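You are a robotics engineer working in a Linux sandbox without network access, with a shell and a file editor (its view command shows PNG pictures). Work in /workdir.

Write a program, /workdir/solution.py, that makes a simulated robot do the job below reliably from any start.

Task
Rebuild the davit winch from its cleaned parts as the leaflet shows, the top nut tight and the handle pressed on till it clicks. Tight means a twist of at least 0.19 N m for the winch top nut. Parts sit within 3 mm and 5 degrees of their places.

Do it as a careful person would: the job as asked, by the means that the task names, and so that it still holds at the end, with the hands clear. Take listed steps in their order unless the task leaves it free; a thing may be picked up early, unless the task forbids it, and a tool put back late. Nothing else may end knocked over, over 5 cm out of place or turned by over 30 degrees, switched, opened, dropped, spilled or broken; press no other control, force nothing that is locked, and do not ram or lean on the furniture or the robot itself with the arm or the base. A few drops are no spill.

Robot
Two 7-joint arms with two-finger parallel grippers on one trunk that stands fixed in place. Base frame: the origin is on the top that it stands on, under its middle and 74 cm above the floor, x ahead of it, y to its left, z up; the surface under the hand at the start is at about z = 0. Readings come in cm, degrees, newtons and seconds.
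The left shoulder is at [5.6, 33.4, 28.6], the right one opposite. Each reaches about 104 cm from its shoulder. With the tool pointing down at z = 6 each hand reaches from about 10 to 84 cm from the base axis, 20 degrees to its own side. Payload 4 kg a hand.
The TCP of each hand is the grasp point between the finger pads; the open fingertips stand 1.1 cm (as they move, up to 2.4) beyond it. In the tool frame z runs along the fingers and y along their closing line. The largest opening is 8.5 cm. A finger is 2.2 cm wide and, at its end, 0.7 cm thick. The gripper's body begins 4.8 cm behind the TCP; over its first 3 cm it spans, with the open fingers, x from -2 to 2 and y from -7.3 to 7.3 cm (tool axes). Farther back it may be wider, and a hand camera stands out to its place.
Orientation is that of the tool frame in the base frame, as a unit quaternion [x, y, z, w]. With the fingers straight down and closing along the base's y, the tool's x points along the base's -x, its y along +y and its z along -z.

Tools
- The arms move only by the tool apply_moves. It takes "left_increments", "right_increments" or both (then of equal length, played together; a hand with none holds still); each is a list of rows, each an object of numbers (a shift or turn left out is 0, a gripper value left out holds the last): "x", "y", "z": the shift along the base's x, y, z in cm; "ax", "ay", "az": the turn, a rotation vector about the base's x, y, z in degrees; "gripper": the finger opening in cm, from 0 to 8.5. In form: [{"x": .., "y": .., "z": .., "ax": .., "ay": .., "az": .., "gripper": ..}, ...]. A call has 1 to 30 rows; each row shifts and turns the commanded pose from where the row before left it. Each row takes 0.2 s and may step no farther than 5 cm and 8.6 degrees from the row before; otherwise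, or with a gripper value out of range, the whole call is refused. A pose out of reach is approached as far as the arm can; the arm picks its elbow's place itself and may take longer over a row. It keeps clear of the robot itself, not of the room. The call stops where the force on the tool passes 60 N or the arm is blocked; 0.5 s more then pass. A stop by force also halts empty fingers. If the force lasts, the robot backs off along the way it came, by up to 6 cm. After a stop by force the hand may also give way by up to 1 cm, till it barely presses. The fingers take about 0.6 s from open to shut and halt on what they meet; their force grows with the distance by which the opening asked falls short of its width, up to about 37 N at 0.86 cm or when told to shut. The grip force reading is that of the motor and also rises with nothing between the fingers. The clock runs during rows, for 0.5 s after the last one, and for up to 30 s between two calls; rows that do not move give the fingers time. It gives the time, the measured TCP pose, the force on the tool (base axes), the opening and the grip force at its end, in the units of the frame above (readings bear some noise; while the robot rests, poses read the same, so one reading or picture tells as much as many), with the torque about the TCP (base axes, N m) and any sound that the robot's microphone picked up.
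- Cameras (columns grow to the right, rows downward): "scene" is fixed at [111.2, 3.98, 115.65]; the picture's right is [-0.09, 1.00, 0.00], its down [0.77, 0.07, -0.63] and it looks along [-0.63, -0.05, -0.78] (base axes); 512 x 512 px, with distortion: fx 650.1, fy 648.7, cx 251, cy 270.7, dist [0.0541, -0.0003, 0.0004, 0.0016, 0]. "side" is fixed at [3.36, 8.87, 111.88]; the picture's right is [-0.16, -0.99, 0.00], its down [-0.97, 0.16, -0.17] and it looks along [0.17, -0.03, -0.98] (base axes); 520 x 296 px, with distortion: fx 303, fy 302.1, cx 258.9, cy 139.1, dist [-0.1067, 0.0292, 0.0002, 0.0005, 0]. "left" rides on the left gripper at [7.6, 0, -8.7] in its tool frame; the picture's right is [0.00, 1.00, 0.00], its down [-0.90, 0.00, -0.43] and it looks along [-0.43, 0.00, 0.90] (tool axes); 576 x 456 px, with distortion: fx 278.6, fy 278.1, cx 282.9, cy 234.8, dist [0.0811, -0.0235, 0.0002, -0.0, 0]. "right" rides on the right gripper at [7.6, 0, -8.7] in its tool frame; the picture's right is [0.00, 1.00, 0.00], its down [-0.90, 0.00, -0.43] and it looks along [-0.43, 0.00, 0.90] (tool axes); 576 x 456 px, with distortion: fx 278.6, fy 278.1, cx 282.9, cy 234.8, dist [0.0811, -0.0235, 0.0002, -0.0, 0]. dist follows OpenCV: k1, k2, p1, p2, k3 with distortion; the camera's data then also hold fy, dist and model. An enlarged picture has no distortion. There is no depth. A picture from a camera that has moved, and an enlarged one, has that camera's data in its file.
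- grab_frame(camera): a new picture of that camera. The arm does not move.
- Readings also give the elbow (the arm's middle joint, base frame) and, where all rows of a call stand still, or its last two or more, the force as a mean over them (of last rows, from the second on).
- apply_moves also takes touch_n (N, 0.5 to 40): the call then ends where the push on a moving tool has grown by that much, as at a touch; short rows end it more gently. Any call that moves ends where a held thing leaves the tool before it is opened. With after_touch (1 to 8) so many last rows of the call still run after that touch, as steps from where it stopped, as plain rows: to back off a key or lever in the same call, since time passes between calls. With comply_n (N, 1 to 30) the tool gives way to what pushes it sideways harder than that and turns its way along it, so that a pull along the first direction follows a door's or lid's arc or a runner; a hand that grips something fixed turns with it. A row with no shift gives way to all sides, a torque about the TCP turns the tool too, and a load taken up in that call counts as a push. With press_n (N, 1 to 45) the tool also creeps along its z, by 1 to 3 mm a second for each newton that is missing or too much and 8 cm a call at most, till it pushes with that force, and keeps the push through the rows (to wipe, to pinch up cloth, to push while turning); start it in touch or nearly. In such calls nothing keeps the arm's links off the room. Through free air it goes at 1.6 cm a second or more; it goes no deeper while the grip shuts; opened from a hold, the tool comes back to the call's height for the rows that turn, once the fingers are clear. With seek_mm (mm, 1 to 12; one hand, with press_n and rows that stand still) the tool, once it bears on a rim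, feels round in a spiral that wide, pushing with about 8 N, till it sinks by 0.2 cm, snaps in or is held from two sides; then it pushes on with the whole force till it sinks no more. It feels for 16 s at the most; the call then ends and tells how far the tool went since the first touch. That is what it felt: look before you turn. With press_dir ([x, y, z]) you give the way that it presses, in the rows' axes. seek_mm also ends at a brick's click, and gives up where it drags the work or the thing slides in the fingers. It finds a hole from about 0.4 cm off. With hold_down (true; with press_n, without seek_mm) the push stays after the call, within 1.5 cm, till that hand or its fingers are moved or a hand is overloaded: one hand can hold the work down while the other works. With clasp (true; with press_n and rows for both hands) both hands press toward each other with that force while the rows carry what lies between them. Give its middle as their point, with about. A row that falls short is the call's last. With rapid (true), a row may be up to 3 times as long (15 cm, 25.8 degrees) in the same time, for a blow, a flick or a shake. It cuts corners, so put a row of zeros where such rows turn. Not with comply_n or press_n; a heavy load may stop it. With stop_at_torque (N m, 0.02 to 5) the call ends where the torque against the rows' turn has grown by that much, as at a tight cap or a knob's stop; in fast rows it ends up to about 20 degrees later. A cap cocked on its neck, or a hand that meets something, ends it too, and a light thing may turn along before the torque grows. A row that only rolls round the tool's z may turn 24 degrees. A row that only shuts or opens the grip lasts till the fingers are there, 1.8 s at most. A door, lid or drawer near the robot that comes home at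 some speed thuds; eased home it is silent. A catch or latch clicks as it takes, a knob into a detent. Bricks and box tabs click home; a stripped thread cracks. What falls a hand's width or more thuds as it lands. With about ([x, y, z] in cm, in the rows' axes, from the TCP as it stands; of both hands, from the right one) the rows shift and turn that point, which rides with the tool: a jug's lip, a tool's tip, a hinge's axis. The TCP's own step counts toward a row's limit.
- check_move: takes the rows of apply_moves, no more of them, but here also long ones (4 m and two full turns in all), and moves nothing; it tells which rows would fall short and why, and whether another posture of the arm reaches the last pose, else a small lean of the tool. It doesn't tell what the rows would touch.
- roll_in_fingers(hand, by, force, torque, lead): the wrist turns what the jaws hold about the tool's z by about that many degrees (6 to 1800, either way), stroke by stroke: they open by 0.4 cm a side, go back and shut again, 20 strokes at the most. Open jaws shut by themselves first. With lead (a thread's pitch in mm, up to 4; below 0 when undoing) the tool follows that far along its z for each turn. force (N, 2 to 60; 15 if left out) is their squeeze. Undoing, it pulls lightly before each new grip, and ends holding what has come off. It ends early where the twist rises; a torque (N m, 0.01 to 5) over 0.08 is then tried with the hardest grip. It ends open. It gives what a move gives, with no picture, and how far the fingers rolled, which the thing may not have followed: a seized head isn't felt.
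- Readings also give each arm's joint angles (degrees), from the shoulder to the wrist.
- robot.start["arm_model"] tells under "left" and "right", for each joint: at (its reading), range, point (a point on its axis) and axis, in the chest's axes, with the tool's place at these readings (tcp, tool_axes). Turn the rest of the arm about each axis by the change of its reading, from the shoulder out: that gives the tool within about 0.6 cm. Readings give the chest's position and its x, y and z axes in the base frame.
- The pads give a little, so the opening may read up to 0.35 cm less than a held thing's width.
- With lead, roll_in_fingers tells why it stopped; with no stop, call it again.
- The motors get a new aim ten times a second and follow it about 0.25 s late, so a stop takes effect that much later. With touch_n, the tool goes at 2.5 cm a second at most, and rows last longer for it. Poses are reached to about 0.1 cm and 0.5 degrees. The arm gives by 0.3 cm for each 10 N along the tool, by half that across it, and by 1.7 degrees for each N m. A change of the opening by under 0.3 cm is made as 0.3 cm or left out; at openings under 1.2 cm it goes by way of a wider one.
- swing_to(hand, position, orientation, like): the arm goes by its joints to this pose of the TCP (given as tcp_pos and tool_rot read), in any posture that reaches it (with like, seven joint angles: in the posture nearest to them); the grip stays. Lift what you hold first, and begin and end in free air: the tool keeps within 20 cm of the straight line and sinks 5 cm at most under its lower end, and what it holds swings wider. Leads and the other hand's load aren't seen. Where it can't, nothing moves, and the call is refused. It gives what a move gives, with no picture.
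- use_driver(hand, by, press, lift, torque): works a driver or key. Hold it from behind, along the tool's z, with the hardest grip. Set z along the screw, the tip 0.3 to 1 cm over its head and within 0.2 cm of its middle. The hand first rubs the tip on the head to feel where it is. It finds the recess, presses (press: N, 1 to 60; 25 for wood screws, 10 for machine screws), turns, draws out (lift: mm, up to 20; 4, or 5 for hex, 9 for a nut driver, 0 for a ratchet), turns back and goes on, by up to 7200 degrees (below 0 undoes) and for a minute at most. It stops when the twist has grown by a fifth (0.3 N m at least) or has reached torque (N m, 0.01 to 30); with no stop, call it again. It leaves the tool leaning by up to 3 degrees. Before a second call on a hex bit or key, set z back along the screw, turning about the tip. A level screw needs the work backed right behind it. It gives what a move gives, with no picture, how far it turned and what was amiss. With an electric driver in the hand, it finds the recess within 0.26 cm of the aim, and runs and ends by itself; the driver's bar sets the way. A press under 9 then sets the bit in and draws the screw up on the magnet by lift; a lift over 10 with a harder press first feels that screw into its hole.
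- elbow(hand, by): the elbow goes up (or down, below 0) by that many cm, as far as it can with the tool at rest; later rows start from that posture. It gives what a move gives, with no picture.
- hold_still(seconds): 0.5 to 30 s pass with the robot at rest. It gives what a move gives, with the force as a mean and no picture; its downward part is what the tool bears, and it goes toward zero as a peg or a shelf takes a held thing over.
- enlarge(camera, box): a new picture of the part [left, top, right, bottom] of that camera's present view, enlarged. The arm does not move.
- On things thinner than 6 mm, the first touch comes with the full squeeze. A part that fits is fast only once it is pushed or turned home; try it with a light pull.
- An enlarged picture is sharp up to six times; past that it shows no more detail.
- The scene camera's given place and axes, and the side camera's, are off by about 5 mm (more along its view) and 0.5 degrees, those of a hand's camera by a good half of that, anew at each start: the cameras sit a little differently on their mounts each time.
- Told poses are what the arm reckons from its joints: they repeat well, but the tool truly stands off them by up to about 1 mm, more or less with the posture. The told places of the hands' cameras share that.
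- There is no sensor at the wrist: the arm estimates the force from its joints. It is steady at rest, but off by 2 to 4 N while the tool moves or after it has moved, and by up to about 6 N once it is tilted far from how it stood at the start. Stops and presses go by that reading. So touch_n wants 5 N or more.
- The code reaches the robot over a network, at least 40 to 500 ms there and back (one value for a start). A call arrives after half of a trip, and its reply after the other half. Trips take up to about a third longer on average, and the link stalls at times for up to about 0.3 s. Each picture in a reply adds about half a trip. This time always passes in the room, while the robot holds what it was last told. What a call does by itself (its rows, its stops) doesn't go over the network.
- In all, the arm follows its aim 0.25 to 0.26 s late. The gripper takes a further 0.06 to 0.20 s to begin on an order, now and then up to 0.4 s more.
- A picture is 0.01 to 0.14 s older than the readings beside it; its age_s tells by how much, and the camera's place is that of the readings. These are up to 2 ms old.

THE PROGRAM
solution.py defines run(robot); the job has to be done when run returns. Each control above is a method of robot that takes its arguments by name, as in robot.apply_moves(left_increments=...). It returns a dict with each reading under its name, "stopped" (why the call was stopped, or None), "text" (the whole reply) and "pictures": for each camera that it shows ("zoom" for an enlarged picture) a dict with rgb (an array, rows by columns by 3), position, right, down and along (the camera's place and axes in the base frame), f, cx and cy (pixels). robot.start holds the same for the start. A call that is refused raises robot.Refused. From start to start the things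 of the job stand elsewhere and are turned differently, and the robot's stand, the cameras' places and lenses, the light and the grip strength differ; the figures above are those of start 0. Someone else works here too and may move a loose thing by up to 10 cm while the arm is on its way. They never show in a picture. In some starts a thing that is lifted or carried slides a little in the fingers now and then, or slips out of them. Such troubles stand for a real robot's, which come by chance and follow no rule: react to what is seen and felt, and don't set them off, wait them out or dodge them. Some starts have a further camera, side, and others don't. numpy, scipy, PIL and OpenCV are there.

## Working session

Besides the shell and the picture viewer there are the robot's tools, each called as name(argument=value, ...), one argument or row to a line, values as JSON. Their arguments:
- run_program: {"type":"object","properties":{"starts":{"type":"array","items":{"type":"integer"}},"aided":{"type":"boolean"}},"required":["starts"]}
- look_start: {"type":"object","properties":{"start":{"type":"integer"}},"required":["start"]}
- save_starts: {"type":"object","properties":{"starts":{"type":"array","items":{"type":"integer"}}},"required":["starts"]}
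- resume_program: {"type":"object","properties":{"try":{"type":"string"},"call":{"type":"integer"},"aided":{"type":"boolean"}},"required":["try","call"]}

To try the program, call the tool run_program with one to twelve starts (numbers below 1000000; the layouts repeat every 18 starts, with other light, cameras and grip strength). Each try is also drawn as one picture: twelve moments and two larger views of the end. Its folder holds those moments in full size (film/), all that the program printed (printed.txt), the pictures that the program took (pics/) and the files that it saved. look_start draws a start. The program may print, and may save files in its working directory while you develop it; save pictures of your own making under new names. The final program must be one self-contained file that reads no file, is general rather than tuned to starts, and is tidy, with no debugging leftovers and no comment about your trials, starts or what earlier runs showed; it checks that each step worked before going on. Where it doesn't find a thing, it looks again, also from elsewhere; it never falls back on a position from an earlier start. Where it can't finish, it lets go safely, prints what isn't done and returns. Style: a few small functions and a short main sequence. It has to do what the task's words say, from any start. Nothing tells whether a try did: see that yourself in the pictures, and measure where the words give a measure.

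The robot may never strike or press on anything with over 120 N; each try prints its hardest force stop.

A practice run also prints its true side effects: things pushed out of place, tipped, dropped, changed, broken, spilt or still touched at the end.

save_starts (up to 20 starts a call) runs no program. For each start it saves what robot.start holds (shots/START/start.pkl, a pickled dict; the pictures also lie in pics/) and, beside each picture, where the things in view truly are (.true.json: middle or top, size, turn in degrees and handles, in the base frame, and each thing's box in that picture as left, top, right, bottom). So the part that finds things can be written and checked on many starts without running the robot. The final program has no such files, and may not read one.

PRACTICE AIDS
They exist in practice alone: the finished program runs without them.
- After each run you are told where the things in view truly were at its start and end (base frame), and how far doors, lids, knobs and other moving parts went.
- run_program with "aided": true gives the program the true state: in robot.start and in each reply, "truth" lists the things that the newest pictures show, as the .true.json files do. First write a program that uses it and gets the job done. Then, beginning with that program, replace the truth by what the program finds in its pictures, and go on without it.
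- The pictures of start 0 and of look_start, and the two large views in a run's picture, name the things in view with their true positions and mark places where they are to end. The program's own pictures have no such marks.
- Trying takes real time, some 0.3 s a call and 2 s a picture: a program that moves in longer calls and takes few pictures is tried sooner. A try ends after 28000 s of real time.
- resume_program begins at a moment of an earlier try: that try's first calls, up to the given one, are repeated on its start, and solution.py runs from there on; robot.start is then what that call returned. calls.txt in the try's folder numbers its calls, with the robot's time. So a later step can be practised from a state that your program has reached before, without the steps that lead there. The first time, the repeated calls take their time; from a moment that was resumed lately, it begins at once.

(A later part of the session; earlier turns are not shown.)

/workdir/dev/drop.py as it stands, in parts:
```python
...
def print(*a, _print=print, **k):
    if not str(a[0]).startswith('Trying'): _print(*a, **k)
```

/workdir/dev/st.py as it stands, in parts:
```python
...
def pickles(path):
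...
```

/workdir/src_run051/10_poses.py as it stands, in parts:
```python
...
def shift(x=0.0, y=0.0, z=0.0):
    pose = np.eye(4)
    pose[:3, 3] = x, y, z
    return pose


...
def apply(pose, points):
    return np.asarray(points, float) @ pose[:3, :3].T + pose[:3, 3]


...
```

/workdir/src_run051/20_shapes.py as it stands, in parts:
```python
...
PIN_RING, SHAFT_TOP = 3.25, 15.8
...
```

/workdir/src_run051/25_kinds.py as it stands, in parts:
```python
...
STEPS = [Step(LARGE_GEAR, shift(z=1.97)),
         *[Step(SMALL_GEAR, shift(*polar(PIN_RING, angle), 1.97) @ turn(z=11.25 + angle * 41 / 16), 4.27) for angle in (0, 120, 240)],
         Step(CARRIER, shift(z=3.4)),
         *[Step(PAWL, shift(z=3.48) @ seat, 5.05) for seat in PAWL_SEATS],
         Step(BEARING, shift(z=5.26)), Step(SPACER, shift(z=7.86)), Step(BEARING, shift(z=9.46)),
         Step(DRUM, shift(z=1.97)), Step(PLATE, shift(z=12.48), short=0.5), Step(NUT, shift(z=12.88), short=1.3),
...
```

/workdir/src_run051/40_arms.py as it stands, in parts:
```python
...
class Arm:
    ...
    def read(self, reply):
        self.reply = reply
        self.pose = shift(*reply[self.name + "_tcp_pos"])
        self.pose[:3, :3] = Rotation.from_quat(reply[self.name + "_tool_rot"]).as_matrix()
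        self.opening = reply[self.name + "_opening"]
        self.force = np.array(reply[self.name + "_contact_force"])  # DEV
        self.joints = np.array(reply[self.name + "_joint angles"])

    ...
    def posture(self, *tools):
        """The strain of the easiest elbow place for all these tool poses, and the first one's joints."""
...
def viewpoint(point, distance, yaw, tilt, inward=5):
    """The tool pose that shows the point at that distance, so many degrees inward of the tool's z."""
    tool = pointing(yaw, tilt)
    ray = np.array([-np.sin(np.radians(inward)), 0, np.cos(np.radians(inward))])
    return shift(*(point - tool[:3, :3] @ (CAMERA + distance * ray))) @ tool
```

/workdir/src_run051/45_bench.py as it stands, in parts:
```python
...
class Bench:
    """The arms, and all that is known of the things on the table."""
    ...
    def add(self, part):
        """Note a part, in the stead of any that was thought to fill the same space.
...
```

run_program(
  starts=[180,181,183,185,186,188,189,190,191,193,194,195],
)

```text
start 180: the program ran to its end; ended at 1763 s after 693 calls; force stops 0; side effects: none; picture: runs/051_start180/film.png
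truly, at the start (base frame, cm): large winch gear middle [25.6, 5.4, 1.9], turned -90.0 degrees; small winch gear middle [35.0, 21.1, 1.9], turned 118.0 degrees; small winch gear middle [15.6, 21.4, 0.7], turned 147.0 degrees; small winch gear middle [22.8, 28.5, 1.9], turned 144.0 degrees; gear carrier middle [44.1, 7.9, 2.2], turned -78.0 degrees; winch pawl middle [45.1, -1.4, 1.9], turned -6.0 degrees; winch pawl middle [30.0, 28.1, 1.7], turned -146.0 degrees; winch pawl middle [23.6, 17.9, 1.9], turned 79.0 degrees; roller bearing middle [46.6, 18.6, 2.5], turned -19.0 degrees; bearing spacer middle [33.3, 27.1, 2.0], turned -143.0 degrees; roller bearing middle [46.5, 25.1, 2.5], turned -15.0 degrees; winch drum middle [43.1, -27.6, 6.4], turned -90.0 degrees; winch top plate middle [45.6, -40.6, 2.3], turned -90.0 degrees; winch top nut middle [36.0, -40.6, 1.8], turned 14.0 degrees; winch handle middle [25.6, -31.1, 4.9], turned -90.0 degrees; winch pedestal middle [35.6, -8.6, 9.1], turned -90.0 degrees
truly, at the end (base frame, cm): large winch gear middle [35.5, -8.6, 3.9], turned 38.0 degrees; small winch gear middle [38.8, -8.6, 3.9], turned 138.0 degrees; small winch gear middle [34.0, -11.4, 3.9], turned 101.0 degrees; small winch gear middle [33.9, -5.8, 3.9], turned -49.0 degrees; gear carrier middle [35.6, -8.6, 5.6], turned -90.0 degrees; winch pawl middle [32.3, -8.5, 5.8], turned -90.0 degrees; winch pawl middle [37.2, -11.5, 5.8], turned 30.0 degrees; roller bearing middle [35.6, -8.6, 12.0], turned -21.0 degrees; bearing spacer middle [35.6, -8.6, 9.9], turned -141.0 degrees; roller bearing middle [35.6, -8.5, 7.8], turned -14.0 degrees; winch drum middle [35.6, -8.5, 8.4], turned -88.0 degrees; winch top plate middle [35.6, -8.6, 13.9],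 turned -91.0 degrees; winch top nut middle [35.6, -8.6, 14.7], turned -32.0 degrees; winch handle middle [35.5, -16.1, 19.2], turned -90.0 degrees
Trying again: the small gear is not in the fingers.
The winch is rebuilt: the top nut is tight and the handle has clicked.

start 181: the program ran to its end; ended at 1534 s after 652 calls; force stops 0; side effects: none; picture: runs/051_start181/film.png
truly, at the start (base frame, cm): large winch gear middle [15.8, 15.0, 0.7], turned -147.0 degrees; small winch gear middle [21.9, 43.8, 1.9], turned -15.0 degrees; small winch gear middle [16.8, 8.5, 0.7], turned -77.0 degrees; small winch gear middle [28.2, 26.5, 1.9], turned -136.0 degrees; gear carrier middle [43.4, 22.9, 2.2], turned -135.0 degrees; winch pawl middle [49.4, 10.0, 1.9], turned 5.0 degrees; winch pawl middle [16.3, 30.6, 0.7], turned 140.0 degrees; winch pawl middle [16.2, 40.2, 0.7], turned 20.0 degrees; roller bearing middle [45.6, 33.4, 2.5], turned -90.0 degrees; bearing spacer middle [39.8, 41.6, 2.0], turned 36.0 degrees; roller bearing middle [46.6, 40.4, 2.5], turned -90.0 degrees; winch drum middle [44.0, -8.4, 6.4], turned -163.0 degrees; winch top plate middle [45.6, -25.6, 2.3], turned -90.0 degrees; winch top nut middle [36.4, -26.6, 1.8], turned 140.0 degrees; winch handle middle [25.6, -16.1, 4.9], turned -90.0 degrees; winch pedestal middle [35.6, 6.4, 9.1], turned -90.0 degrees
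truly, at the end (base frame, cm): large winch gear middle [35.6, 6.4, 3.9], turned -149.0 degrees; small winch gear middle [34.0, 9.2, 3.9], turned 176.0 degrees; small winch gear middle [38.9, 6.4, 3.9], turned -154.0 degrees; gear carrier middle [35.5, 6.4, 5.6], turned -90.0 degrees; winch pawl middle [37.3, 9.2, 5.8], turned 149.0 degrees; winch pawl middle [37.1, 3.5, 5.8], turned 30.0 degrees; winch pawl middle [32.3, 6.6, 5.8], turned -91.0 degrees; roller bearing middle [35.6, 6.4, 7.8], turned -91.0 degrees; bearing spacer middle [35.6, 6.4, 9.9], turned 68.0 degrees; roller bearing middle [35.6, 6.4, 12.0], turned -91.0 degrees; winch drum middle [35.7, 6.4, 8.4], turned -161.0 degrees; winch top plate middle [35.6, 6.4, 13.9], turned -90.0 degrees; winch top nut middle [35.6, 6.4, 14.7], turned 91.0 degrees; winch handle middle [35.6, -1.1, 19.2], turned -90.0 degrees
The winch is rebuilt: the top nut is tight and the handle has clicked.

start 183: the program ran to its end; ended at 1606 s after 660 calls; force stops 0; side effects: none; picture: runs/051_start183/film.png
truly, at the start (base frame, cm): large winch gear middle [25.6, 15.4, 1.9], turned -90.0 degrees; small winch gear middle [21.1, 26.9, 1.9], turned -164.0 degrees; small winch gear middle [30.9, 38.2, 1.9], turned -150.0 degrees; small winch gear middle [20.9, 36.2, 1.9], turned 44.0 degrees; gear carrier middle [44.1, 17.9, 2.2], turned -78.0 degrees; winch pawl middle [47.5, 4.8, 1.9], turned 15.0 degrees; winch pawl middle [17.0, 21.4, 0.7], turned -118.0 degrees; winch pawl middle [30.6, 34.6, 1.9], turned -7.0 degrees; roller bearing middle [42.1, 31.4, 2.5], turned 16.0 degrees; bearing spacer middle [48.8, 37.7, 2.0], turned 168.0 degrees; roller bearing middle [42.8, 38.1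, 2.5], turned -67.0 degrees; winch drum middle [43.1, -17.6, 6.4], turned -90.0 degrees; winch top plate middle [45.6, -30.6, 2.3], turned -90.0 degrees; winch top nut middle [37.1, -30.6, 1.8], turned -90.0 degrees; winch handle middle [25.6, -21.1, 4.9], turned -90.0 degrees; winch pedestal middle [35.6, 1.4, 9.1], turned -90.0 degrees
truly, at the end (base frame, cm): large winch gear middle [35.6, 1.4, 3.9], turned -105.0 degrees; small winch gear middle [38.8, 1.4, 3.9], turned -154.0 degrees; small winch gear middle [34.0, 4.2, 3.9], turned 63.0 degrees; small winch gear middle [34.0, -1.4, 3.9], turned -57.0 degrees; gear carrier middle [35.6, 1.4, 5.6], turned -90.0 degrees; winch pawl middle [32.3, 1.5, 5.8], turned -90.0 degrees; winch pawl middle [37.2, -1.5, 5.8], turned 30.0 degrees; winch pawl middle [37.3, 4.2, 5.8], turned 150.0 degrees; roller bearing middle [35.6, 1.4, 7.8], turned 15.0 degrees; bearing spacer middle [35.6, 1.4, 9.9], turned -164.0 degrees; roller bearing middle [35.6, 1.4, 12.0], turned -68.0 degrees; winch drum middle [35.6, 1.4, 8.4], turned -85.0 degrees; winch top plate middle [35.6, 1.4, 13.9], turned -89.0 degrees; winch top nut middle [35.6, 1.4, 14.7], turned -134.0 degrees; winch handle middle [35.6, -6.1, 19.2], turned -90.0 degrees
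Trying again: the pawl is not where it should be.
The winch is rebuilt: the top nut is tight and the handle has clicked.

start 185: the program ran to its end; ended at 574 s after 264 calls; force stops 0; side effects: none; picture: runs/051_start185/film.png
truly, at the start (base frame, cm): large winch gear middle [10.2, -10.0, 0.7], turned 77.0 degrees; small winch gear middle [11.2, 26.0, 0.7], turned -37.0 degrees; small winch gear middle [27.5, 27.0, 1.9], turned 94.0 degrees; small winch gear middle [23.1, 26.8, 1.9], turned -149.0 degrees; gear carrier middle [37.8, 8.0, 2.2], turned 107.0 degrees; winch pawl middle [28.7, 6.2, 1.9], turned -20.0 degrees; winch pawl middle [15.1, 21.0, 1.9], turned -93.0 degrees; winch pawl middle [15.5, 0.2, 1.9], turned -86.0 degrees; roller bearing middle [40.3, 19.5, 2.5], turned -11.0 degrees; bearing spacer middle [33.6, 21.2, 2.0], turned -173.0 degrees; roller bearing middle [50.9, 17.0, 1.3], turned 3.0 degrees; winch drum middle [38.7, -25.7, 6.4], turned -5.0 degrees; winch top plate middle [40.6, -40.6, 2.3], turned -90.0 degrees; winch top nut middle [30.5, -35.6, 1.8], turned -59.0 degrees; winch handle middle [20.6, -31.1, 4.9], turned -90.0 degrees; winch pedestal middle [30.6, -8.6, 9.1], turned -90.0 degrees
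truly, at the end (base frame, cm): large winch gear middle [30.5, -8.6, 3.9], turned 96.0 degrees; small winch gear middle [29.0, -11.4, 3.9], turned -102.0 degrees; small winch gear middle [33.8, -8.5, 3.9], turned 139.0 degrees; small winch gear middle [29.0, -5.8, 3.9], turned 18.0 degrees; gear carrier middle [37.8, 8.0, 2.2], turned 107.0 degrees; winch pawl middle [28.7, 6.2, 1.9], turned -20.0 degrees; winch pawl middle [15.1, 21.0, 1.9], turned -93.0 degrees; winch pawl middle [15.5, 0.2, 1.9], turned -86.0 degrees; roller bearing middle [40.3, 19.5, 2.5], turned -11.0 degrees; bearing spacer middle [33.6, 21.2, 2.0], turned -173.0 degrees; roller bearing middle [50.9, 17.0, 1.3], turned 3.0 degrees; winch drum middle [38.7, -25.7, 6.4], turned -5.0 degrees; winch top plate middle [40.6, -40.6, 2.3], turned -90.0 degrees; winch top nut middle [30.5, -35.6, 1.8], turned -59.0 degrees; winch handle middle [20.6, -31.1, 4.9], turned -90.0 degrees
Trying again: the carrier is not in the fingers.
Trying again: the arm does not get there.
Trying again: the arm does not get there.
Trying again: the arm does not get there.
Trying again: the arm does not get there.
Trying again: the arm does not get there.
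Trying again: the arm does not get there.
Trying again: the arm does not get there.
Trying again: the arm does not get there.
Trying again: the arm does not get there.
Trying again: the arm does not get there.
Trying again: the arm does not get there.
Trying again: the arm does not get there.
Trying again: the arm does not get there.
Trying again: the arm does not get there.
Trying again: the arm does not get there.
Trying again: the arm does not get there.
Trying again: the arm does not get there.
Trying again: the arm does not get there.
Trying again: the arm does not get there.
Trying again: the arm does not get there.
Trying again: the arm does not get there.
Trying again: the arm does not get there.
Trying again: the arm does not get there.
Stopped: the carrier could not be fitted. Not fitted: carrier, pawl, pawl, pawl, bearing, spacer, bearing, drum, top plate, top nut, handle.

start 186: the program ran to its end; ended at 1966 s after 900 calls; force stops 0; side effects: none; picture: runs/051_start186/film.png
truly, at the start (base frame, cm): large winch gear middle [16.1, 32.0, 0.7], turned 32.0 degrees; small winch gear middle [21.8, 39.2, 1.9], turned 117.0 degrees; small winch gear middle [31.6, 27.0, 1.9], turned -80.0 degrees; small winch gear middle [27.3, 34.5, 1.9], turned 50.0 degrees; gear carrier middle [41.2, 19.6, 2.2], turned -179.0 degrees; winch pawl middle [46.3, 7.8, 1.9], turned 78.0 degrees; winch pawl middle [16.9, 4.2, 0.7], turned -55.0 degrees; winch pawl middle [33.6, 29.7, 1.9], turned 30.0 degrees; roller bearing middle [55.0, 35.3, 1.3], turned 94.0 degrees; bearing spacer middle [39.3, 38.5, 2.0], turned -46.0 degrees; roller bearing middle [47.8, 39.6, 2.8], turned 140.0 degrees; winch drum middle [43.1, -17.6, 6.4], turned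 -90.0 degrees; winch top plate middle [45.6, -30.6, 2.3], turned -90.0 degrees; winch top nut middle [55.1, -30.7, 0.6], turned 100.0 degrees; winch handle middle [25.6, -21.1, 4.9], turned -90.0 degrees; winch pedestal middle [35.6, 1.4, 9.1], turned -90.0 degrees
truly, at the end (base frame, cm): large winch gear middle [35.6, 1.4, 3.9], turned -81.0 degrees; small winch gear middle [33.9, -1.4, 3.9], turned 56.0 degrees; small winch gear middle [38.8, 1.4, 3.9], turned -109.0 degrees; small winch gear middle [34.0, 4.2, 3.9], turned -94.0 degrees; gear carrier middle [35.6, 1.4, 5.6], turned 150.0 degrees; winch pawl middle [32.3, 1.5, 5.8], turned -89.0 degrees; winch pawl middle [37.2, -1.6, 5.8], turned 30.0 degrees; winch pawl middle [37.3, 4.2, 5.8], turned 150.0 degrees; roller bearing middle [35.6, 1.4, 12.0], turned 143.0 degrees; bearing spacer middle [35.6, 1.4, 9.9], turned -45.0 degrees; roller bearing middle [35.6, 1.5, 7.8], turned 149.0 degrees; winch drum middle [35.7, 1.5, 8.4], turned -89.0 degrees; winch top plate middle [35.6, 1.4, 13.9], turned -91.0 degrees; winch top nut middle [35.6, 1.4, 14.7], turned 54.0 degrees; winch handle middle [35.6, -6.1, 19.2], turned -90.0 degrees; watermaker pressure knob middle [59.8, -71.0, 39.0], turned to 0.0 degrees (shut 0.0, open 180.0)
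truly, parts that move: watermaker pressure knob turns from 0 (shut) to 180 (open) degrees: 0 at the start, 0 to 0 on the way, 0 at the end
Trying again: the large gear is not in the fingers.
Trying again: the large gear is not in the fingers.
Trying again: the large gear is not in the fingers.
Trying again: the bearing is not seen in the fingers.
Trying again: the bearing is not in the fingers.
The winch is rebuilt: the top nut is tight and the handle has clicked.

start 188: the program ran to its end; ended at 1669 s after 823 calls; force stops 0; side effects: none; picture: runs/051_start188/film.png
truly, at the start (base frame, cm): large winch gear middle [25.6, 15.4, 1.9], turned -90.0 degrees; small winch gear middle [24.3, 29.4, 1.9], turned -108.0 degrees; small winch gear middle [31.3, 26.9, 1.9], turned 121.0 degrees; small winch gear middle [28.4, 33.2, 1.9], turned -67.0 degrees; gear carrier middle [42.4, 16.6, 2.2], turned 83.0 degrees; winch pawl middle [48.7, 6.5, 1.9], turned 102.0 degrees; winch pawl middle [31.5, 37.4, 1.9], turned -152.0 degrees; winch pawl middle [-1.0, 32.5, 0.7], turned 21.0 degrees; roller bearing middle [55.4, 33.6, 1.3], turned -53.0 degrees; bearing spacer middle [42.5, 24.9, 2.0], turned -171.0 degrees; roller bearing middle [42.6, 37.4, 2.5], turned -125.0 degrees; winch drum middle [42.7, -15.8, 6.4], turned 85.0 degrees; winch top plate middle [45.6, -30.6, 2.3], turned -90.0 degrees; winch top nut middle [54.9, -28.9, 0.6], turned -143.0 degrees; winch handle middle [25.6, -21.1, 4.9], turned -90.0 degrees; winch pedestal middle [35.6, 1.4, 9.1], turned -90.0 degrees
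truly, at the end (base frame, cm): large winch gear middle [35.6, 1.4, 3.9], turned -106.0 degrees; small winch gear middle [38.8, 1.4, 3.9], turned -109.0 degrees; small winch gear middle [34.0, -1.4, 3.9], turned 123.0 degrees; small winch gear middle [33.9, 4.2, 3.9], turned -162.0 degrees; gear carrier middle [35.6, 1.4, 5.6], turned 30.0 degrees; winch pawl middle [32.3, 1.4, 5.8], turned -89.0 degrees; winch pawl middle [37.2, 4.2, 5.8], turned 152.0 degrees; winch pawl middle [37.2, -1.5, 5.8], turned 30.0 degrees; roller bearing middle [35.6, 1.4, 12.0], turned -53.0 degrees; bearing spacer middle [35.6, 1.4, 9.9], turned -157.0 degrees; roller bearing middle [35.6, 1.4, 7.8], turned -113.0 degrees; winch drum middle [35.7, 1.4, 8.4], turned 84.0 degrees; winch top plate middle [35.6, 1.4, 13.9], turned -97.0 degrees; winch top nut middle [35.6, 1.4, 14.7], turned 163.0 degrees; winch handle middle [35.5, -6.1, 19.2], turned -90.0 degrees
Trying again: the pawl is not in the fingers.
Trying again: the handle is not in the fingers.
The winch is rebuilt: the top nut is tight and the handle has clicked.

start 189: the program ran to its end; ended at 1557 s after 669 calls; force stops 0; side effects: none; picture: runs/051_start189/film.png
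truly, at the start (base frame, cm): large winch gear middle [15.9, 18.7, 0.7], turned -124.0 degrees; small winch gear middle [25.3, 39.4, 1.9], turned 89.0 degrees; small winch gear middle [16.3, 31.8, 0.7], turned -92.0 degrees; small winch gear middle [29.9, 36.8, 1.9], turned -166.0 degrees; gear carrier middle [44.1, 22.9, 2.2], turned -78.0 degrees; winch pawl middle [33.7, 21.2, 1.9], turned -20.0 degrees; winch pawl middle [24.1, 43.7, 1.9], turned -36.0 degrees; winch pawl middle [17.0, 25.1, 0.7], turned 69.0 degrees; roller bearing middle [45.6, 33.4, 2.5], turned -90.0 degrees; bearing spacer middle [35.1, 43.0, 2.0], turned 14.0 degrees; roller bearing middle [47.6, 43.8, 2.5], turned 57.0 degrees; winch drum middle [43.1, -12.6, 6.4], turned -90.0 degrees; winch top plate middle [45.6, -25.6, 2.3], turned -90.0 degrees; winch top nut middle [37.6, -25.6, 1.8], turned 159.0 degrees; winch handle middle [25.6, -16.1, 4.9], turned -90.0 degrees; winch pedestal middle [35.6, 6.4, 9.1], turned -90.0 degrees
truly, at the end (base frame, cm): large winch gear middle [35.5, 6.4, 3.9], turned -134.0 degrees; small winch gear middle [38.8, 6.4, 3.9], turned 116.0 degrees; small winch gear middle [34.0, 3.6, 3.9], turned 145.0 degrees; small winch gear middle [33.9, 9.2, 3.9], turned -27.0 degrees; gear carrier middle [35.5, 6.4, 5.6], turned -90.0 degrees; winch pawl middle [37.3, 9.2, 5.8], turned 150.0 degrees; winch pawl middle [32.3, 6.4, 5.8], turned -90.0 degrees; roller bearing middle [35.6, 6.4, 7.8], turned -90.0 degrees; bearing spacer middle [35.6, 6.4, 9.9], turned 16.0 degrees; roller bearing middle [35.6, 6.4, 12.0], turned 74.0 degrees; winch drum middle [35.6, 6.4, 8.4], turned -87.0 degrees; winch top plate middle [35.6, 6.4, 13.9], turned -90.0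 degrees; winch top nut middle [35.6, 6.4, 14.7], turned 116.0 degrees; winch handle middle [35.6, -1.1, 19.2], turned -90.0 degrees
Trying again: the small gear is not in the fingers.
The winch is rebuilt: the top nut is tight and the handle has clicked.

start 190: the program ran to its end; ended at 1634 s after 721 calls; force stops 0; side effects: none; picture: runs/051_start190/film.png
truly, at the start (base frame, cm): large winch gear middle [30.8, 36.5, 1.9], turned 112.0 degrees; small winch gear middle [16.4, 40.0, 0.7], turned 154.0 degrees; small winch gear middle [30.0, 43.8, 1.9], turned 23.0 degrees; small winch gear middle [16.2, 8.7, 0.7], turned 39.0 degrees; gear carrier middle [44.1, 22.9, 2.2], turned -78.0 degrees; winch pawl middle [33.7, 21.2, 1.9], turned -20.0 degrees; winch pawl middle [19.5, 39.2, 2.2], turned -147.0 degrees; winch pawl middle [16.7, 19.0, 0.7], turned -125.0 degrees; roller bearing middle [41.0, 36.3, 2.5], turned 141.0 degrees; bearing spacer middle [38.6, 40.4, 2.0], turned -90.0 degrees; roller bearing middle [46.9, 39.1, 2.5], turned 86.0 degrees; winch drum middle [43.1, -12.6, 6.4], turned -90.0 degrees; winch top plate middle [45.6, -25.6, 2.3], turned -90.0 degrees; winch top nut middle [55.0, -27.2, 0.6], turned -4.0 degrees; winch handle middle [25.6, -16.1, 4.9], turned -90.0 degrees; winch pedestal middle [35.6, 6.4, 9.1], turned -90.0 degrees
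truly, at the end (base frame, cm): large winch gear middle [35.6, 6.4, 3.9], turned 96.0 degrees; small winch gear middle [38.8, 6.4, 3.9], turned -42.0 degrees; small winch gear middle [34.0, 9.2, 3.9], turned 153.0 degrees; gear carrier middle [35.6, 6.4, 5.6], turned -90.0 degrees; winch pawl middle [37.3, 9.2, 5.8], turned 151.0 degrees; winch pawl middle [37.2, 3.5, 5.8], turned 30.0 degrees; winch pawl middle [32.3, 6.5, 5.8], turned -89.0 degrees; roller bearing middle [35.6, 6.4, 7.8], turned 142.0 degrees; bearing spacer middle [35.6, 6.4, 9.9], turned 150.0 degrees; roller bearing middle [35.6, 6.5, 12.0], turned 90.0 degrees; winch drum middle [35.6, 6.5, 8.4], turned -93.0 degrees; winch top plate middle [35.6, 6.4, 13.9], turned -89.0 degrees; winch top nut middle [35.6, 6.4, 14.7], turned -54.0 degrees; winch handle middle [35.5, -1.1, 19.2], turned -91.0 degrees
truly, parts that move: watermaker seacock turns from 0 (shut) to 90 (open) degrees: -0 at the start, -0 to -0 on the way, -0 at the end
Trying again: the spacer is not in the fingers.
Trying again: the handle is not in the fingers.
The winch is rebuilt: the top nut is tight and the handle has clicked.

start 191: the program ran to its end; ended at 1585 s after 704 calls; force stops 0; side effects: none; picture: runs/051_start191/film.png
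truly, at the start (base frame, cm): large winch gear middle [25.0, 9.0, 1.9], turned -90.0 degrees; small winch gear middle [47.0, 28.9, 2.4], turned 55.0 degrees; small winch gear middle [28.0, 31.9, 1.9], turned 72.0 degrees; small winch gear middle [23.7, 28.9, 2.4], turned 102.0 degrees; gear carrier middle [43.5, 11.5, 2.2], turned -78.0 degrees; winch pawl middle [33.1, 9.8, 1.9], turned -20.0 degrees; winch pawl middle [27.5, 28.1, 1.9], turned -162.0 degrees; winch pawl middle [33.0, 23.3, 1.9], turned 30.0 degrees; roller bearing middle [42.3, 29.4, 2.5], turned -141.0 degrees; bearing spacer middle [54.6, 26.6, 0.8], turned 56.0 degrees; roller bearing middle [33.1, 32.4, 2.5], turned 101.0 degrees; winch drum middle [42.5, -24.0, 6.4], turned -90.0 degrees; winch top plate middle [45.0, -37.0, 2.3], turned -90.0 degrees; winch top nut middle [55.3, -30.8, 0.6], turned 51.0 degrees; winch handle middle [25.0, -27.5, 4.9], turned -90.0 degrees; winch pedestal middle [35.0, -5.0, 9.1], turned -90.0 degrees
truly, at the end (base frame, cm): large winch gear middle [35.0, -5.1, 3.9], turned 38.0 degrees; small winch gear middle [33.4, -2.2, 3.9], turned -139.0 degrees; small winch gear middle [38.2, -5.1, 3.9], turned -176.0 degrees; small winch gear middle [33.3, -7.8, 3.9], turned 162.0 degrees; gear carrier middle [34.9, -5.0, 5.6], turned -90.0 degrees; winch pawl middle [31.6, -5.0, 5.8], turned -91.0 degrees; winch pawl middle [36.7, -2.2, 5.8], turned 151.0 degrees; roller bearing middle [35.0, -5.0, 7.8], turned -126.0 degrees; bearing spacer middle [35.0, -5.0, 9.9], turned 44.0 degrees; roller bearing middle [35.0, -5.0, 12.0], turned 96.0 degrees; winch drum middle [35.1, -5.0, 8.4], turned -91.0 degrees; winch top plate middle [35.0, -5.0, 13.9], turned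 -90.0 degrees; winch top nut middle [35.0, -5.0, 14.7], turned -17.0 degrees; winch handle middle [35.0, -12.5, 19.2], turned -90.0 degrees
Trying again: the spacer is not where it should be.
The winch is rebuilt: the top nut is tight and the handle has clicked.

start 193: the program ran to its end; ended at 1249 s after 578 calls; force stops 0; side effects: none; picture: runs/051_start193/film.png
truly, at the start (base frame, cm): large winch gear middle [10.6, 6.7, 0.7], turned 123.0 degrees; small winch gear middle [27.3, 32.3, 1.9], turned 115.0 degrees; small winch gear middle [10.9, 23.1, 0.7], turned -80.0 degrees; small winch gear middle [16.0, 29.9, 1.9], turned 129.0 degrees; gear carrier middle [40.5, 17.1, 2.2], turned -87.0 degrees; winch pawl middle [28.7, 11.2, 1.9], turned -20.0 degrees; winch pawl middle [20.2, 34.7, 1.9], turned 10.0 degrees; winch pawl middle [15.8, 19.6, 1.9], turned -145.0 degrees; roller bearing middle [35.0, 28.5, 2.5], turned 153.0 degrees; bearing spacer middle [35.0, 32.5, 2.0], turned 8.0 degrees; roller bearing middle [42.0, 33.8, 2.5], turned 1.0 degrees; winch drum middle [38.1, -22.6, 6.4], turned -90.0 degrees; winch top plate middle [40.6, -35.6, 2.3], turned -90.0 degrees; winch top nut middle [30.6, -30.5, 1.8], turned 75.0 degrees; winch handle middle [20.6, -26.1, 4.9], turned -90.0 degrees; winch pedestal middle [30.6, -3.6, 9.1], turned -90.0 degrees
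truly, at the end (base frame, cm): small winch gear middle [29.0, -0.8, 3.9], turned 18.0 degrees; small winch gear middle [33.9, -3.6, 3.9], turned 139.0 degrees; gear carrier middle [30.6, -3.6, 5.6], turned -90.0 degrees; winch pawl middle [32.3, -0.8, 5.8], turned 150.0 degrees; roller bearing middle [30.6, -3.6, 7.8], turned 149.0 degrees; bearing spacer middle [30.6, -3.6, 9.9], turned 22.0 degrees; roller bearing middle [30.6, -3.6, 12.0], turned 1.0 degrees; winch drum middle [30.7, -3.5, 8.4], turned -89.0 degrees; winch top plate middle [30.6, -3.6, 13.9], turned -90.0 degrees; winch top nut middle [30.6, -3.6, 14.7], turned 28.0 degrees; winch handle middle [30.7, -11.1, 19.2], turned -90.0 degrees; watermaker pressure knob middle [54.9, -76.0, 39.0], turned to 0.0 degrees (shut 0.0, open 180.0)
truly, parts that move: watermaker pressure knob turns from 0 (shut) to 180 (open) degrees: 0 at the start, 0 to 0 on the way, 0 at the end
The winch is rebuilt: the top nut is tight and the handle has clicked.

start 194: the program ran to its end; ended at 1418 s after 698 calls; force stops 0; side effects: none; picture: runs/051_start194/film.png
truly, at the start (base frame, cm): large winch gear middle [16.3, 34.1, 0.7], turned 20.0 degrees; small winch gear middle [29.9, 36.1, 1.9], turned 125.0 degrees; small winch gear middle [23.7, 30.6, 1.9], turned -87.0 degrees; small winch gear middle [15.6, 5.1, 0.7], turned -133.0 degrees; gear carrier middle [44.3, 17.2, 2.2], turned -113.0 degrees; winch pawl middle [45.4, 8.5, 1.9], turned -146.0 degrees; winch pawl middle [16.3, 20.5, 0.7], turned -31.0 degrees; winch pawl middle [23.5, 23.1, 1.9], turned 159.0 degrees; roller bearing middle [46.0, 27.0, 2.5], turned -90.0 degrees; bearing spacer middle [39.9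, 36.7, 2.0], turned -54.0 degrees; roller bearing middle [45.8, 33.5, 2.5], turned -4.0 degrees; winch drum middle [44.4, -19.0, 6.4], turned -90.0 degrees; winch top plate middle [45.6, -32.0, 2.5], turned -90.0 degrees; winch top nut middle [34.9, -33.6, 1.8], turned -86.0 degrees; winch handle middle [15.8, -5.5, 1.3], turned 91.0 degrees; winch pedestal middle [37.0, 0.0, 9.1], turned -90.0 degrees
truly, at the end (base frame, cm): large winch gear middle [37.1, 0.0, 3.9], turned 37.0 degrees; small winch gear middle [35.4, 2.8, 3.9], turned -27.0 degrees; small winch gear middle [40.3, 0.0, 3.9], turned -86.0 degrees; small winch gear middle [35.4, -2.8, 3.9], turned 145.0 degrees; gear carrier middle [37.0, 0.0, 5.6], turned 30.0 degrees; winch pawl middle [38.6, -2.8, 5.8], turned 30.0 degrees; winch pawl middle [38.8, 2.8, 5.8], turned 152.0 degrees; roller bearing middle [37.0, 0.0, 7.8], turned -91.0 degrees; bearing spacer middle [37.1, 0.0, 9.9], turned -51.0 degrees; roller bearing middle [37.1, 0.0, 12.0], turned 8.0 degrees; winch drum middle [37.1, 0.0, 8.4], turned -63.0 degrees; winch top plate middle [37.0, 0.0, 13.9], turned -90.0 degrees; winch top nut middle [37.0, 0.0, 14.7], turned -139.0 degrees; winch handle middle [37.0, -7.5, 19.2], turned -90.0 degrees
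Trying again: the small gear is not in the fingers.
Trying again: the carrier is not in the fingers.
Trying again: the drum is not in the fingers.
The winch is rebuilt: the top nut is tight and the handle has clicked.

start 195: the program ran to its end; ended at 1656 s after 743 calls; force stops 0; side effects: none; picture: runs/051_start195/film.png
truly, at the start (base frame, cm): large winch gear middle [25.6, 15.4, 1.9], turned -90.0 degrees; small winch gear middle [16.7, 23.9, 0.7], turned 160.0 degrees; small winch gear middle [31.0, 38.4, 1.9], turned -117.0 degrees; small winch gear middle [22.1, 32.2, 1.9], turned 8.0 degrees; gear carrier middle [43.2, 20.4, 2.2], turned 31.0 degrees; winch pawl middle [47.2, -2.3, 1.9], turned -59.0 degrees; winch pawl middle [19.2, 36.9, 2.2], turned -148.0 degrees; winch pawl middle [22.8, 37.8, 1.9], turned -118.0 degrees; roller bearing middle [48.4, 30.7, 2.5], turned 5.0 degrees; bearing spacer middle [50.4, 34.8, 2.0], turned -91.0 degrees; roller bearing middle [42.7, 30.5, 2.5], turned -67.0 degrees; winch drum middle [43.1, -17.6, 6.4], turned -90.0 degrees; winch top plate middle [45.6, -30.6, 2.3], turned -90.0 degrees; winch top nut middle [34.6, -40.7, 0.6], turned -7.0 degrees; winch handle middle [25.6, -21.1, 4.9], turned -90.0 degrees; winch pedestal middle [35.6, 1.4, 9.1], turned -90.0 degrees
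truly, at the end (base frame, cm): large winch gear middle [35.6, 1.4, 3.9], turned 38.0 degrees; small winch gear middle [34.0, -1.4, 3.9], turned 146.0 degrees; small winch gear middle [34.0, 4.2, 3.9], turned 153.0 degrees; small winch gear middle [38.8, 1.4, 3.9], turned 26.0 degrees; gear carrier middle [35.6, 1.4, 5.6], turned 30.0 degrees; winch pawl middle [37.3, 4.3, 5.8], turned 151.0 degrees; winch pawl middle [32.2, 1.5, 5.8], turned -91.0 degrees; roller bearing middle [35.6, 1.4, 12.0], turned 0.0 degrees; bearing spacer middle [35.6, 1.4, 9.9], turned -75.0 degrees; roller bearing middle [35.6, 1.4, 7.8], turned -83.0 degrees; winch drum middle [35.7, 1.3, 8.4], turned -90.0 degrees; winch top plate middle [35.6, 1.4, 13.9], turned -90.0 degrees; winch top nut middle [35.6, 1.4, 14.7], turned -53.0 degrees; winch handle middle [35.6, -6.1, 19.2], turned -90.0 degrees
truly, parts that move: watermaker seacock turns from 0 (shut) to 90 (open) degrees: -0 at the start, -0 to -0 on the way, -0 at the end
Trying again: the pawl is not in the fingers.
Trying again: no pawl is within reach.
The winch is rebuilt: the top nut is tight and the handle has clicked.
```

```bash
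cd /workdir; ls runs/051_start185 runs/051_start185/pics | tail -22; tail -n 50 runs/051_start185/calls.txt | cut -c1-220
```

```text
181_zoom.json
181_zoom.png
193_zoom.json
193_zoom.png
203_zoom.json
203_zoom.png
209_zoom.json
209_zoom.png
225_zoom.json
225_zoom.png
233_zoom.json
233_zoom.png
239_zoom.json
239_zoom.png
264_zoom.json
264_zoom.png
277_zoom.json
277_zoom.png
284_zoom.json
284_zoom.png
293_zoom.json
293_zoom.png
215 474.7 s apply_moves
216 475.9 s apply_moves
217 477.3 s check_move
218 485.2 s apply_moves
219 486.2 s apply_moves
220 486.3 s check_move
221 491.7 s apply_moves
222 497.3 s apply_moves
223 498.3 s apply_moves
224 498.4 s enlarge
225 502.9 s apply_moves
226 503.7 s apply_moves
227 504.5 s apply_moves
228 506.0 s apply_moves
229 507.0 s apply_moves
230 508.5 s apply_moves
231 509.9 s apply_moves
232 510.0 s check_move
233 512.2 s apply_moves
234 518.0 s apply_moves
235 519.1 s hold_still
236 519.2 s enlarge
237 520.1 s apply_moves
238 522.1 s apply_moves
239 523.5 s apply_moves
240 524.7 s apply_moves
241 525.6 s apply_moves
242 526.7 s hold_still
243 526.8 s enlarge
244 529.3 s check_move
245 536.6 s apply_moves
246 538.2 s apply_moves
247 538.3 s check_move
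248 543.7 s apply_moves
249 549.1 s apply_moves
250 550.8 s apply_moves
251 551.0 s enlarge
252 556.0 s apply_moves
253 556.8 s apply_moves
254 557.8 s apply_moves
255 558.6 s apply_moves
256 559.4 s apply_moves
257 560.9 s apply_moves
258 562.1 s apply_moves
259 563.6 s apply_moves
260 564.8 s apply_moves
261 566.0 s apply_moves
262 567.3 s apply_moves
263 567.4 s check_move
264 573.6 s apply_moves
```

View /workdir/runs/051_start185/film.png

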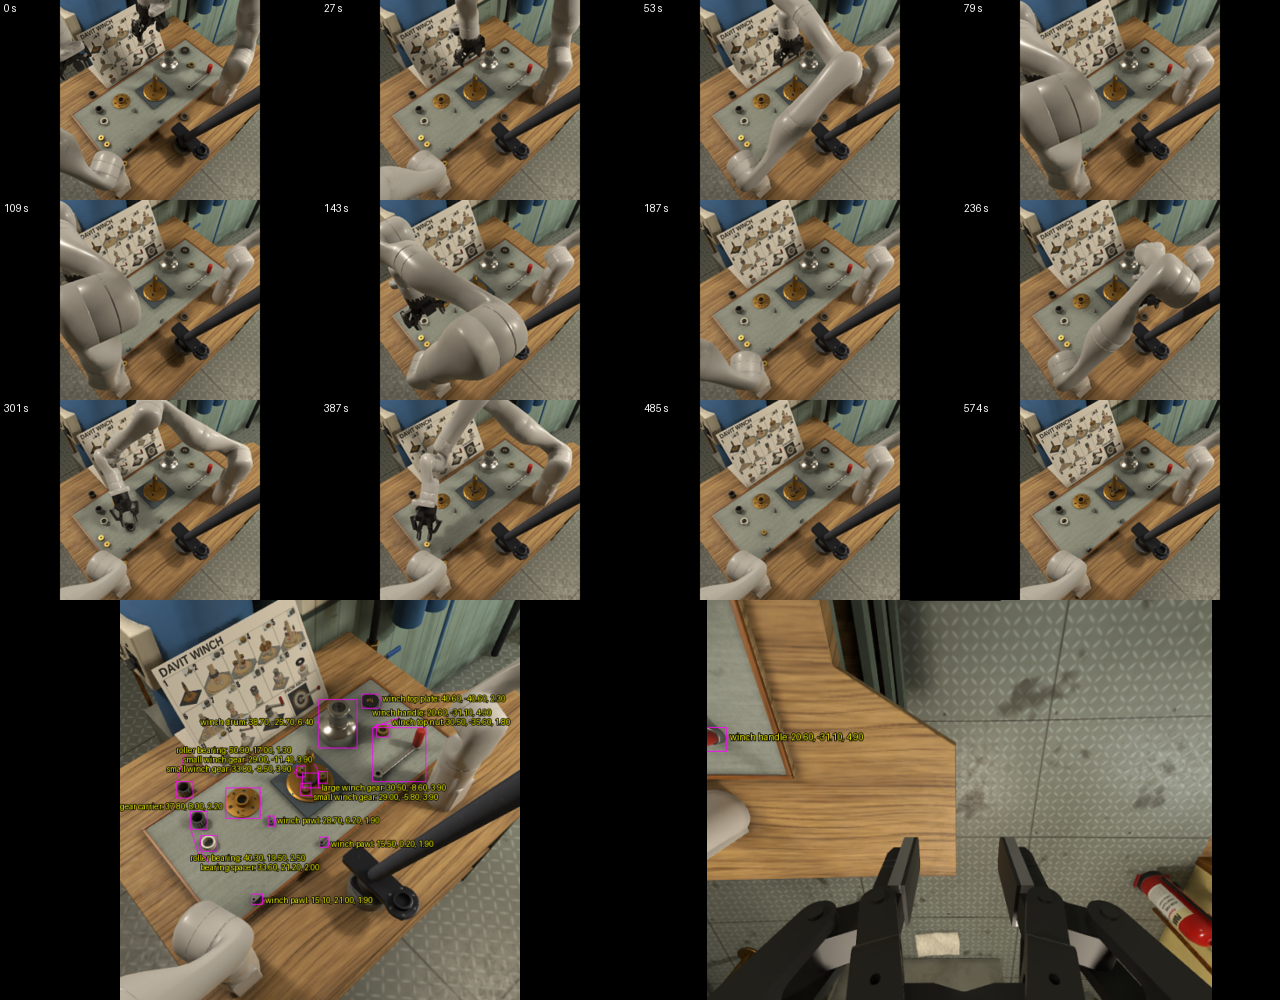

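```bash
cd /workdir && cat > tmp/c8.py <<'E'
exec(open('/workdir/dev/st.py').read())
start = next(pickles('/workdir/runs/048_start152/rec.pkl'))[2]
bench=Bench(types.SimpleNamespace(start=start)); bad={}
for bx,by in product((27,30.6,35.6,41),(-12,-8.6,0,6.4,12)):
    base=shift(bx,by,1.2)
    for arm in bench.arms:
        V=[]
        for i,step in enumerate(STEPS):
            seat=base@step.seat; V.append((f'seat{i}',np.r_[seat[:2,3],(seat[2,3]+1.2+step.top)/2+1],32,180,25 if step.top==SHAFT_TOP else -5,5))
        for yaw,tilt in (90,30),(180,0),(270,0): V.append((f'cal{yaw}',base[:3,3]+(0,0,5),29,yaw,tilt,22))
        if arm.side>0: V.append(('leaf',apply(base,(22,0,8)),47,180,28,15))
        for e,yaw in enumerate((180,130,230,180)):
            cells=[(f'cell{x},{y}/{yaw}',apply(base,(x,y,0)),yaw,t) for x,t in ((9,5),(-15,-10)) for y in (31,0,-31)]+[(f'ped{e}',apply(base,(0,0,2)),yaw,5+15*(e>0))]
            cells+=[('behind',arm.shoulder*(.5,1,0),90,35),('far',apply(base,(25,33*arm.side,0)),180,25)]
            V+=[(n,p,40,y,t,5) for n,p,y,t in cells if (p[1]-by)*arm.side>-15]
        for n,p,d,y,t,i in V:
            s=arm.posture(viewpoint(p,d,y*arm.side,t,i) if len(sys.argv)<2 else arm.viewpoint(p,d,y,t,i))[0]
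            if s>7: bad.setdefault(n,set()).add(f"{bx:.0f}/{by:.0f}{arm.name[0]}{'!' if s==np.inf else ''}")
for n,v in bad.items(): print(n,*sorted(v))
E
OMP_NUM_THREADS=1 python3 tmp/c8.py | cut -c1-220
```

```text
seat0 27/-12l! 27/-12r! 27/-9l! 27/-9r! 27/0l! 27/0r! 27/12l! 27/12r! 27/6l! 27/6r! 31/-12l! 31/-12r! 31/-9l! 31/-9r! 31/0l! 31/0r! 31/12l! 31/12r! 31/6l! 31/6r!
seat4 27/-12l! 27/-12r! 27/-9l! 27/-9r! 27/0l! 27/0r! 27/12l! 27/12r! 27/6l! 27/6r! 31/-12l! 31/-12r! 31/-9l! 31/-9r! 31/0l! 31/0r! 31/12l! 31/12r! 31/6l! 31/6r!
seat8 27/-12l! 27/-12r! 27/-9l! 27/-9r! 27/0l! 27/0r! 27/12l! 27/12r! 27/6l! 27/6r! 31/-12l! 31/-12r! 31/-9l! 31/-9r! 31/0l! 31/0r! 31/12l! 31/12r! 31/6l! 31/6r!
seat9 27/-12l! 27/-12r! 27/-9l! 27/-9r! 27/0l! 27/0r! 27/12l! 27/12r! 27/6l! 27/6r! 31/-12l! 31/-12r! 31/-9l! 31/-9r! 31/0l! 31/0r! 31/12l! 31/12r! 31/6l! 31/6r!
seat10 27/-12l! 27/-12r! 27/-9l! 27/-9r! 27/0l! 27/0r! 27/12l! 27/12r! 27/6l! 27/6r! 31/-12l! 31/-12r! 31/-9l! 31/-9r! 31/0l! 31/0r! 31/12l! 31/12r! 31/6l! 31/6r!
seat11 27/-12l! 27/-12r! 27/-9l! 27/-9r! 27/0l! 27/0r! 27/12l! 27/12r! 27/6l! 27/6r! 31/-12l! 31/-12r! 31/-9l! 31/-9r! 31/0l! 31/0r! 31/12l! 31/12r! 31/6l! 31/6r!
seat12 27/-12l! 27/-12r! 27/-9l! 27/-9r! 27/0l! 27/0r! 27/12l! 27/12r! 27/6l! 27/6r! 31/-12l! 31/-12r! 31/-9l! 31/-9r! 31/0l! 31/0r! 31/12l! 31/12r! 31/6l! 31/6r!
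seat13 27/-12l! 27/-12r! 27/-9l! 27/-9r! 27/0l! 27/0r! 27/12l! 27/12r! 27/6l! 27/6r! 31/-12l! 31/-12r! 31/-9l! 31/-9r! 31/0l! 31/0r! 31/12l! 31/12r! 31/6l! 31/6r!
seat14 27/-12l! 27/-12r! 27/-9l! 27/-9r! 27/0l! 27/0r! 27/12l! 27/12r! 27/6l! 27/6r! 31/-12l! 31/-12r! 31/-9l! 31/-9r! 31/0l! 31/0r! 31/12l! 31/12r! 31/6l! 31/6r!
ped2 27/-12l! 27/-9l! 27/12r! 27/6r! 31/-12l! 31/12r! 36/-12l! 36/12r! 41/-12l! 41/12r!
ped3 27/-12l! 27/-12r! 27/-9l! 27/-9r! 27/0l! 27/0r! 27/12l! 27/12r! 27/6l! 27/6r! 31/-12l! 31/-12r! 31/-9l! 31/-9r! 31/0l! 31/0r! 31/12l! 31/12r! 31/6l! 31/6r!
cell-15,-31/130 27/-12r! 27/-9r! 27/0r! 31/-9r!
ped1 27/-12r! 27/-9r! 27/12l! 31/-12r! 31/12l!
cell-15,31/230 27/-9l! 27/0l! 27/6l! 31/0l!
cell-15,31/180 27/0l! 27/6l!
cell-15,31/130 27/0l! 27/12l! 27/6l! 31/6l!
cell-15,-31/180 27/0r!
cell-15,-31/230 27/0r! 27/6r! 31/0r! 31/6r!
cell9,0/230 41/-12l! 41/12r!
```

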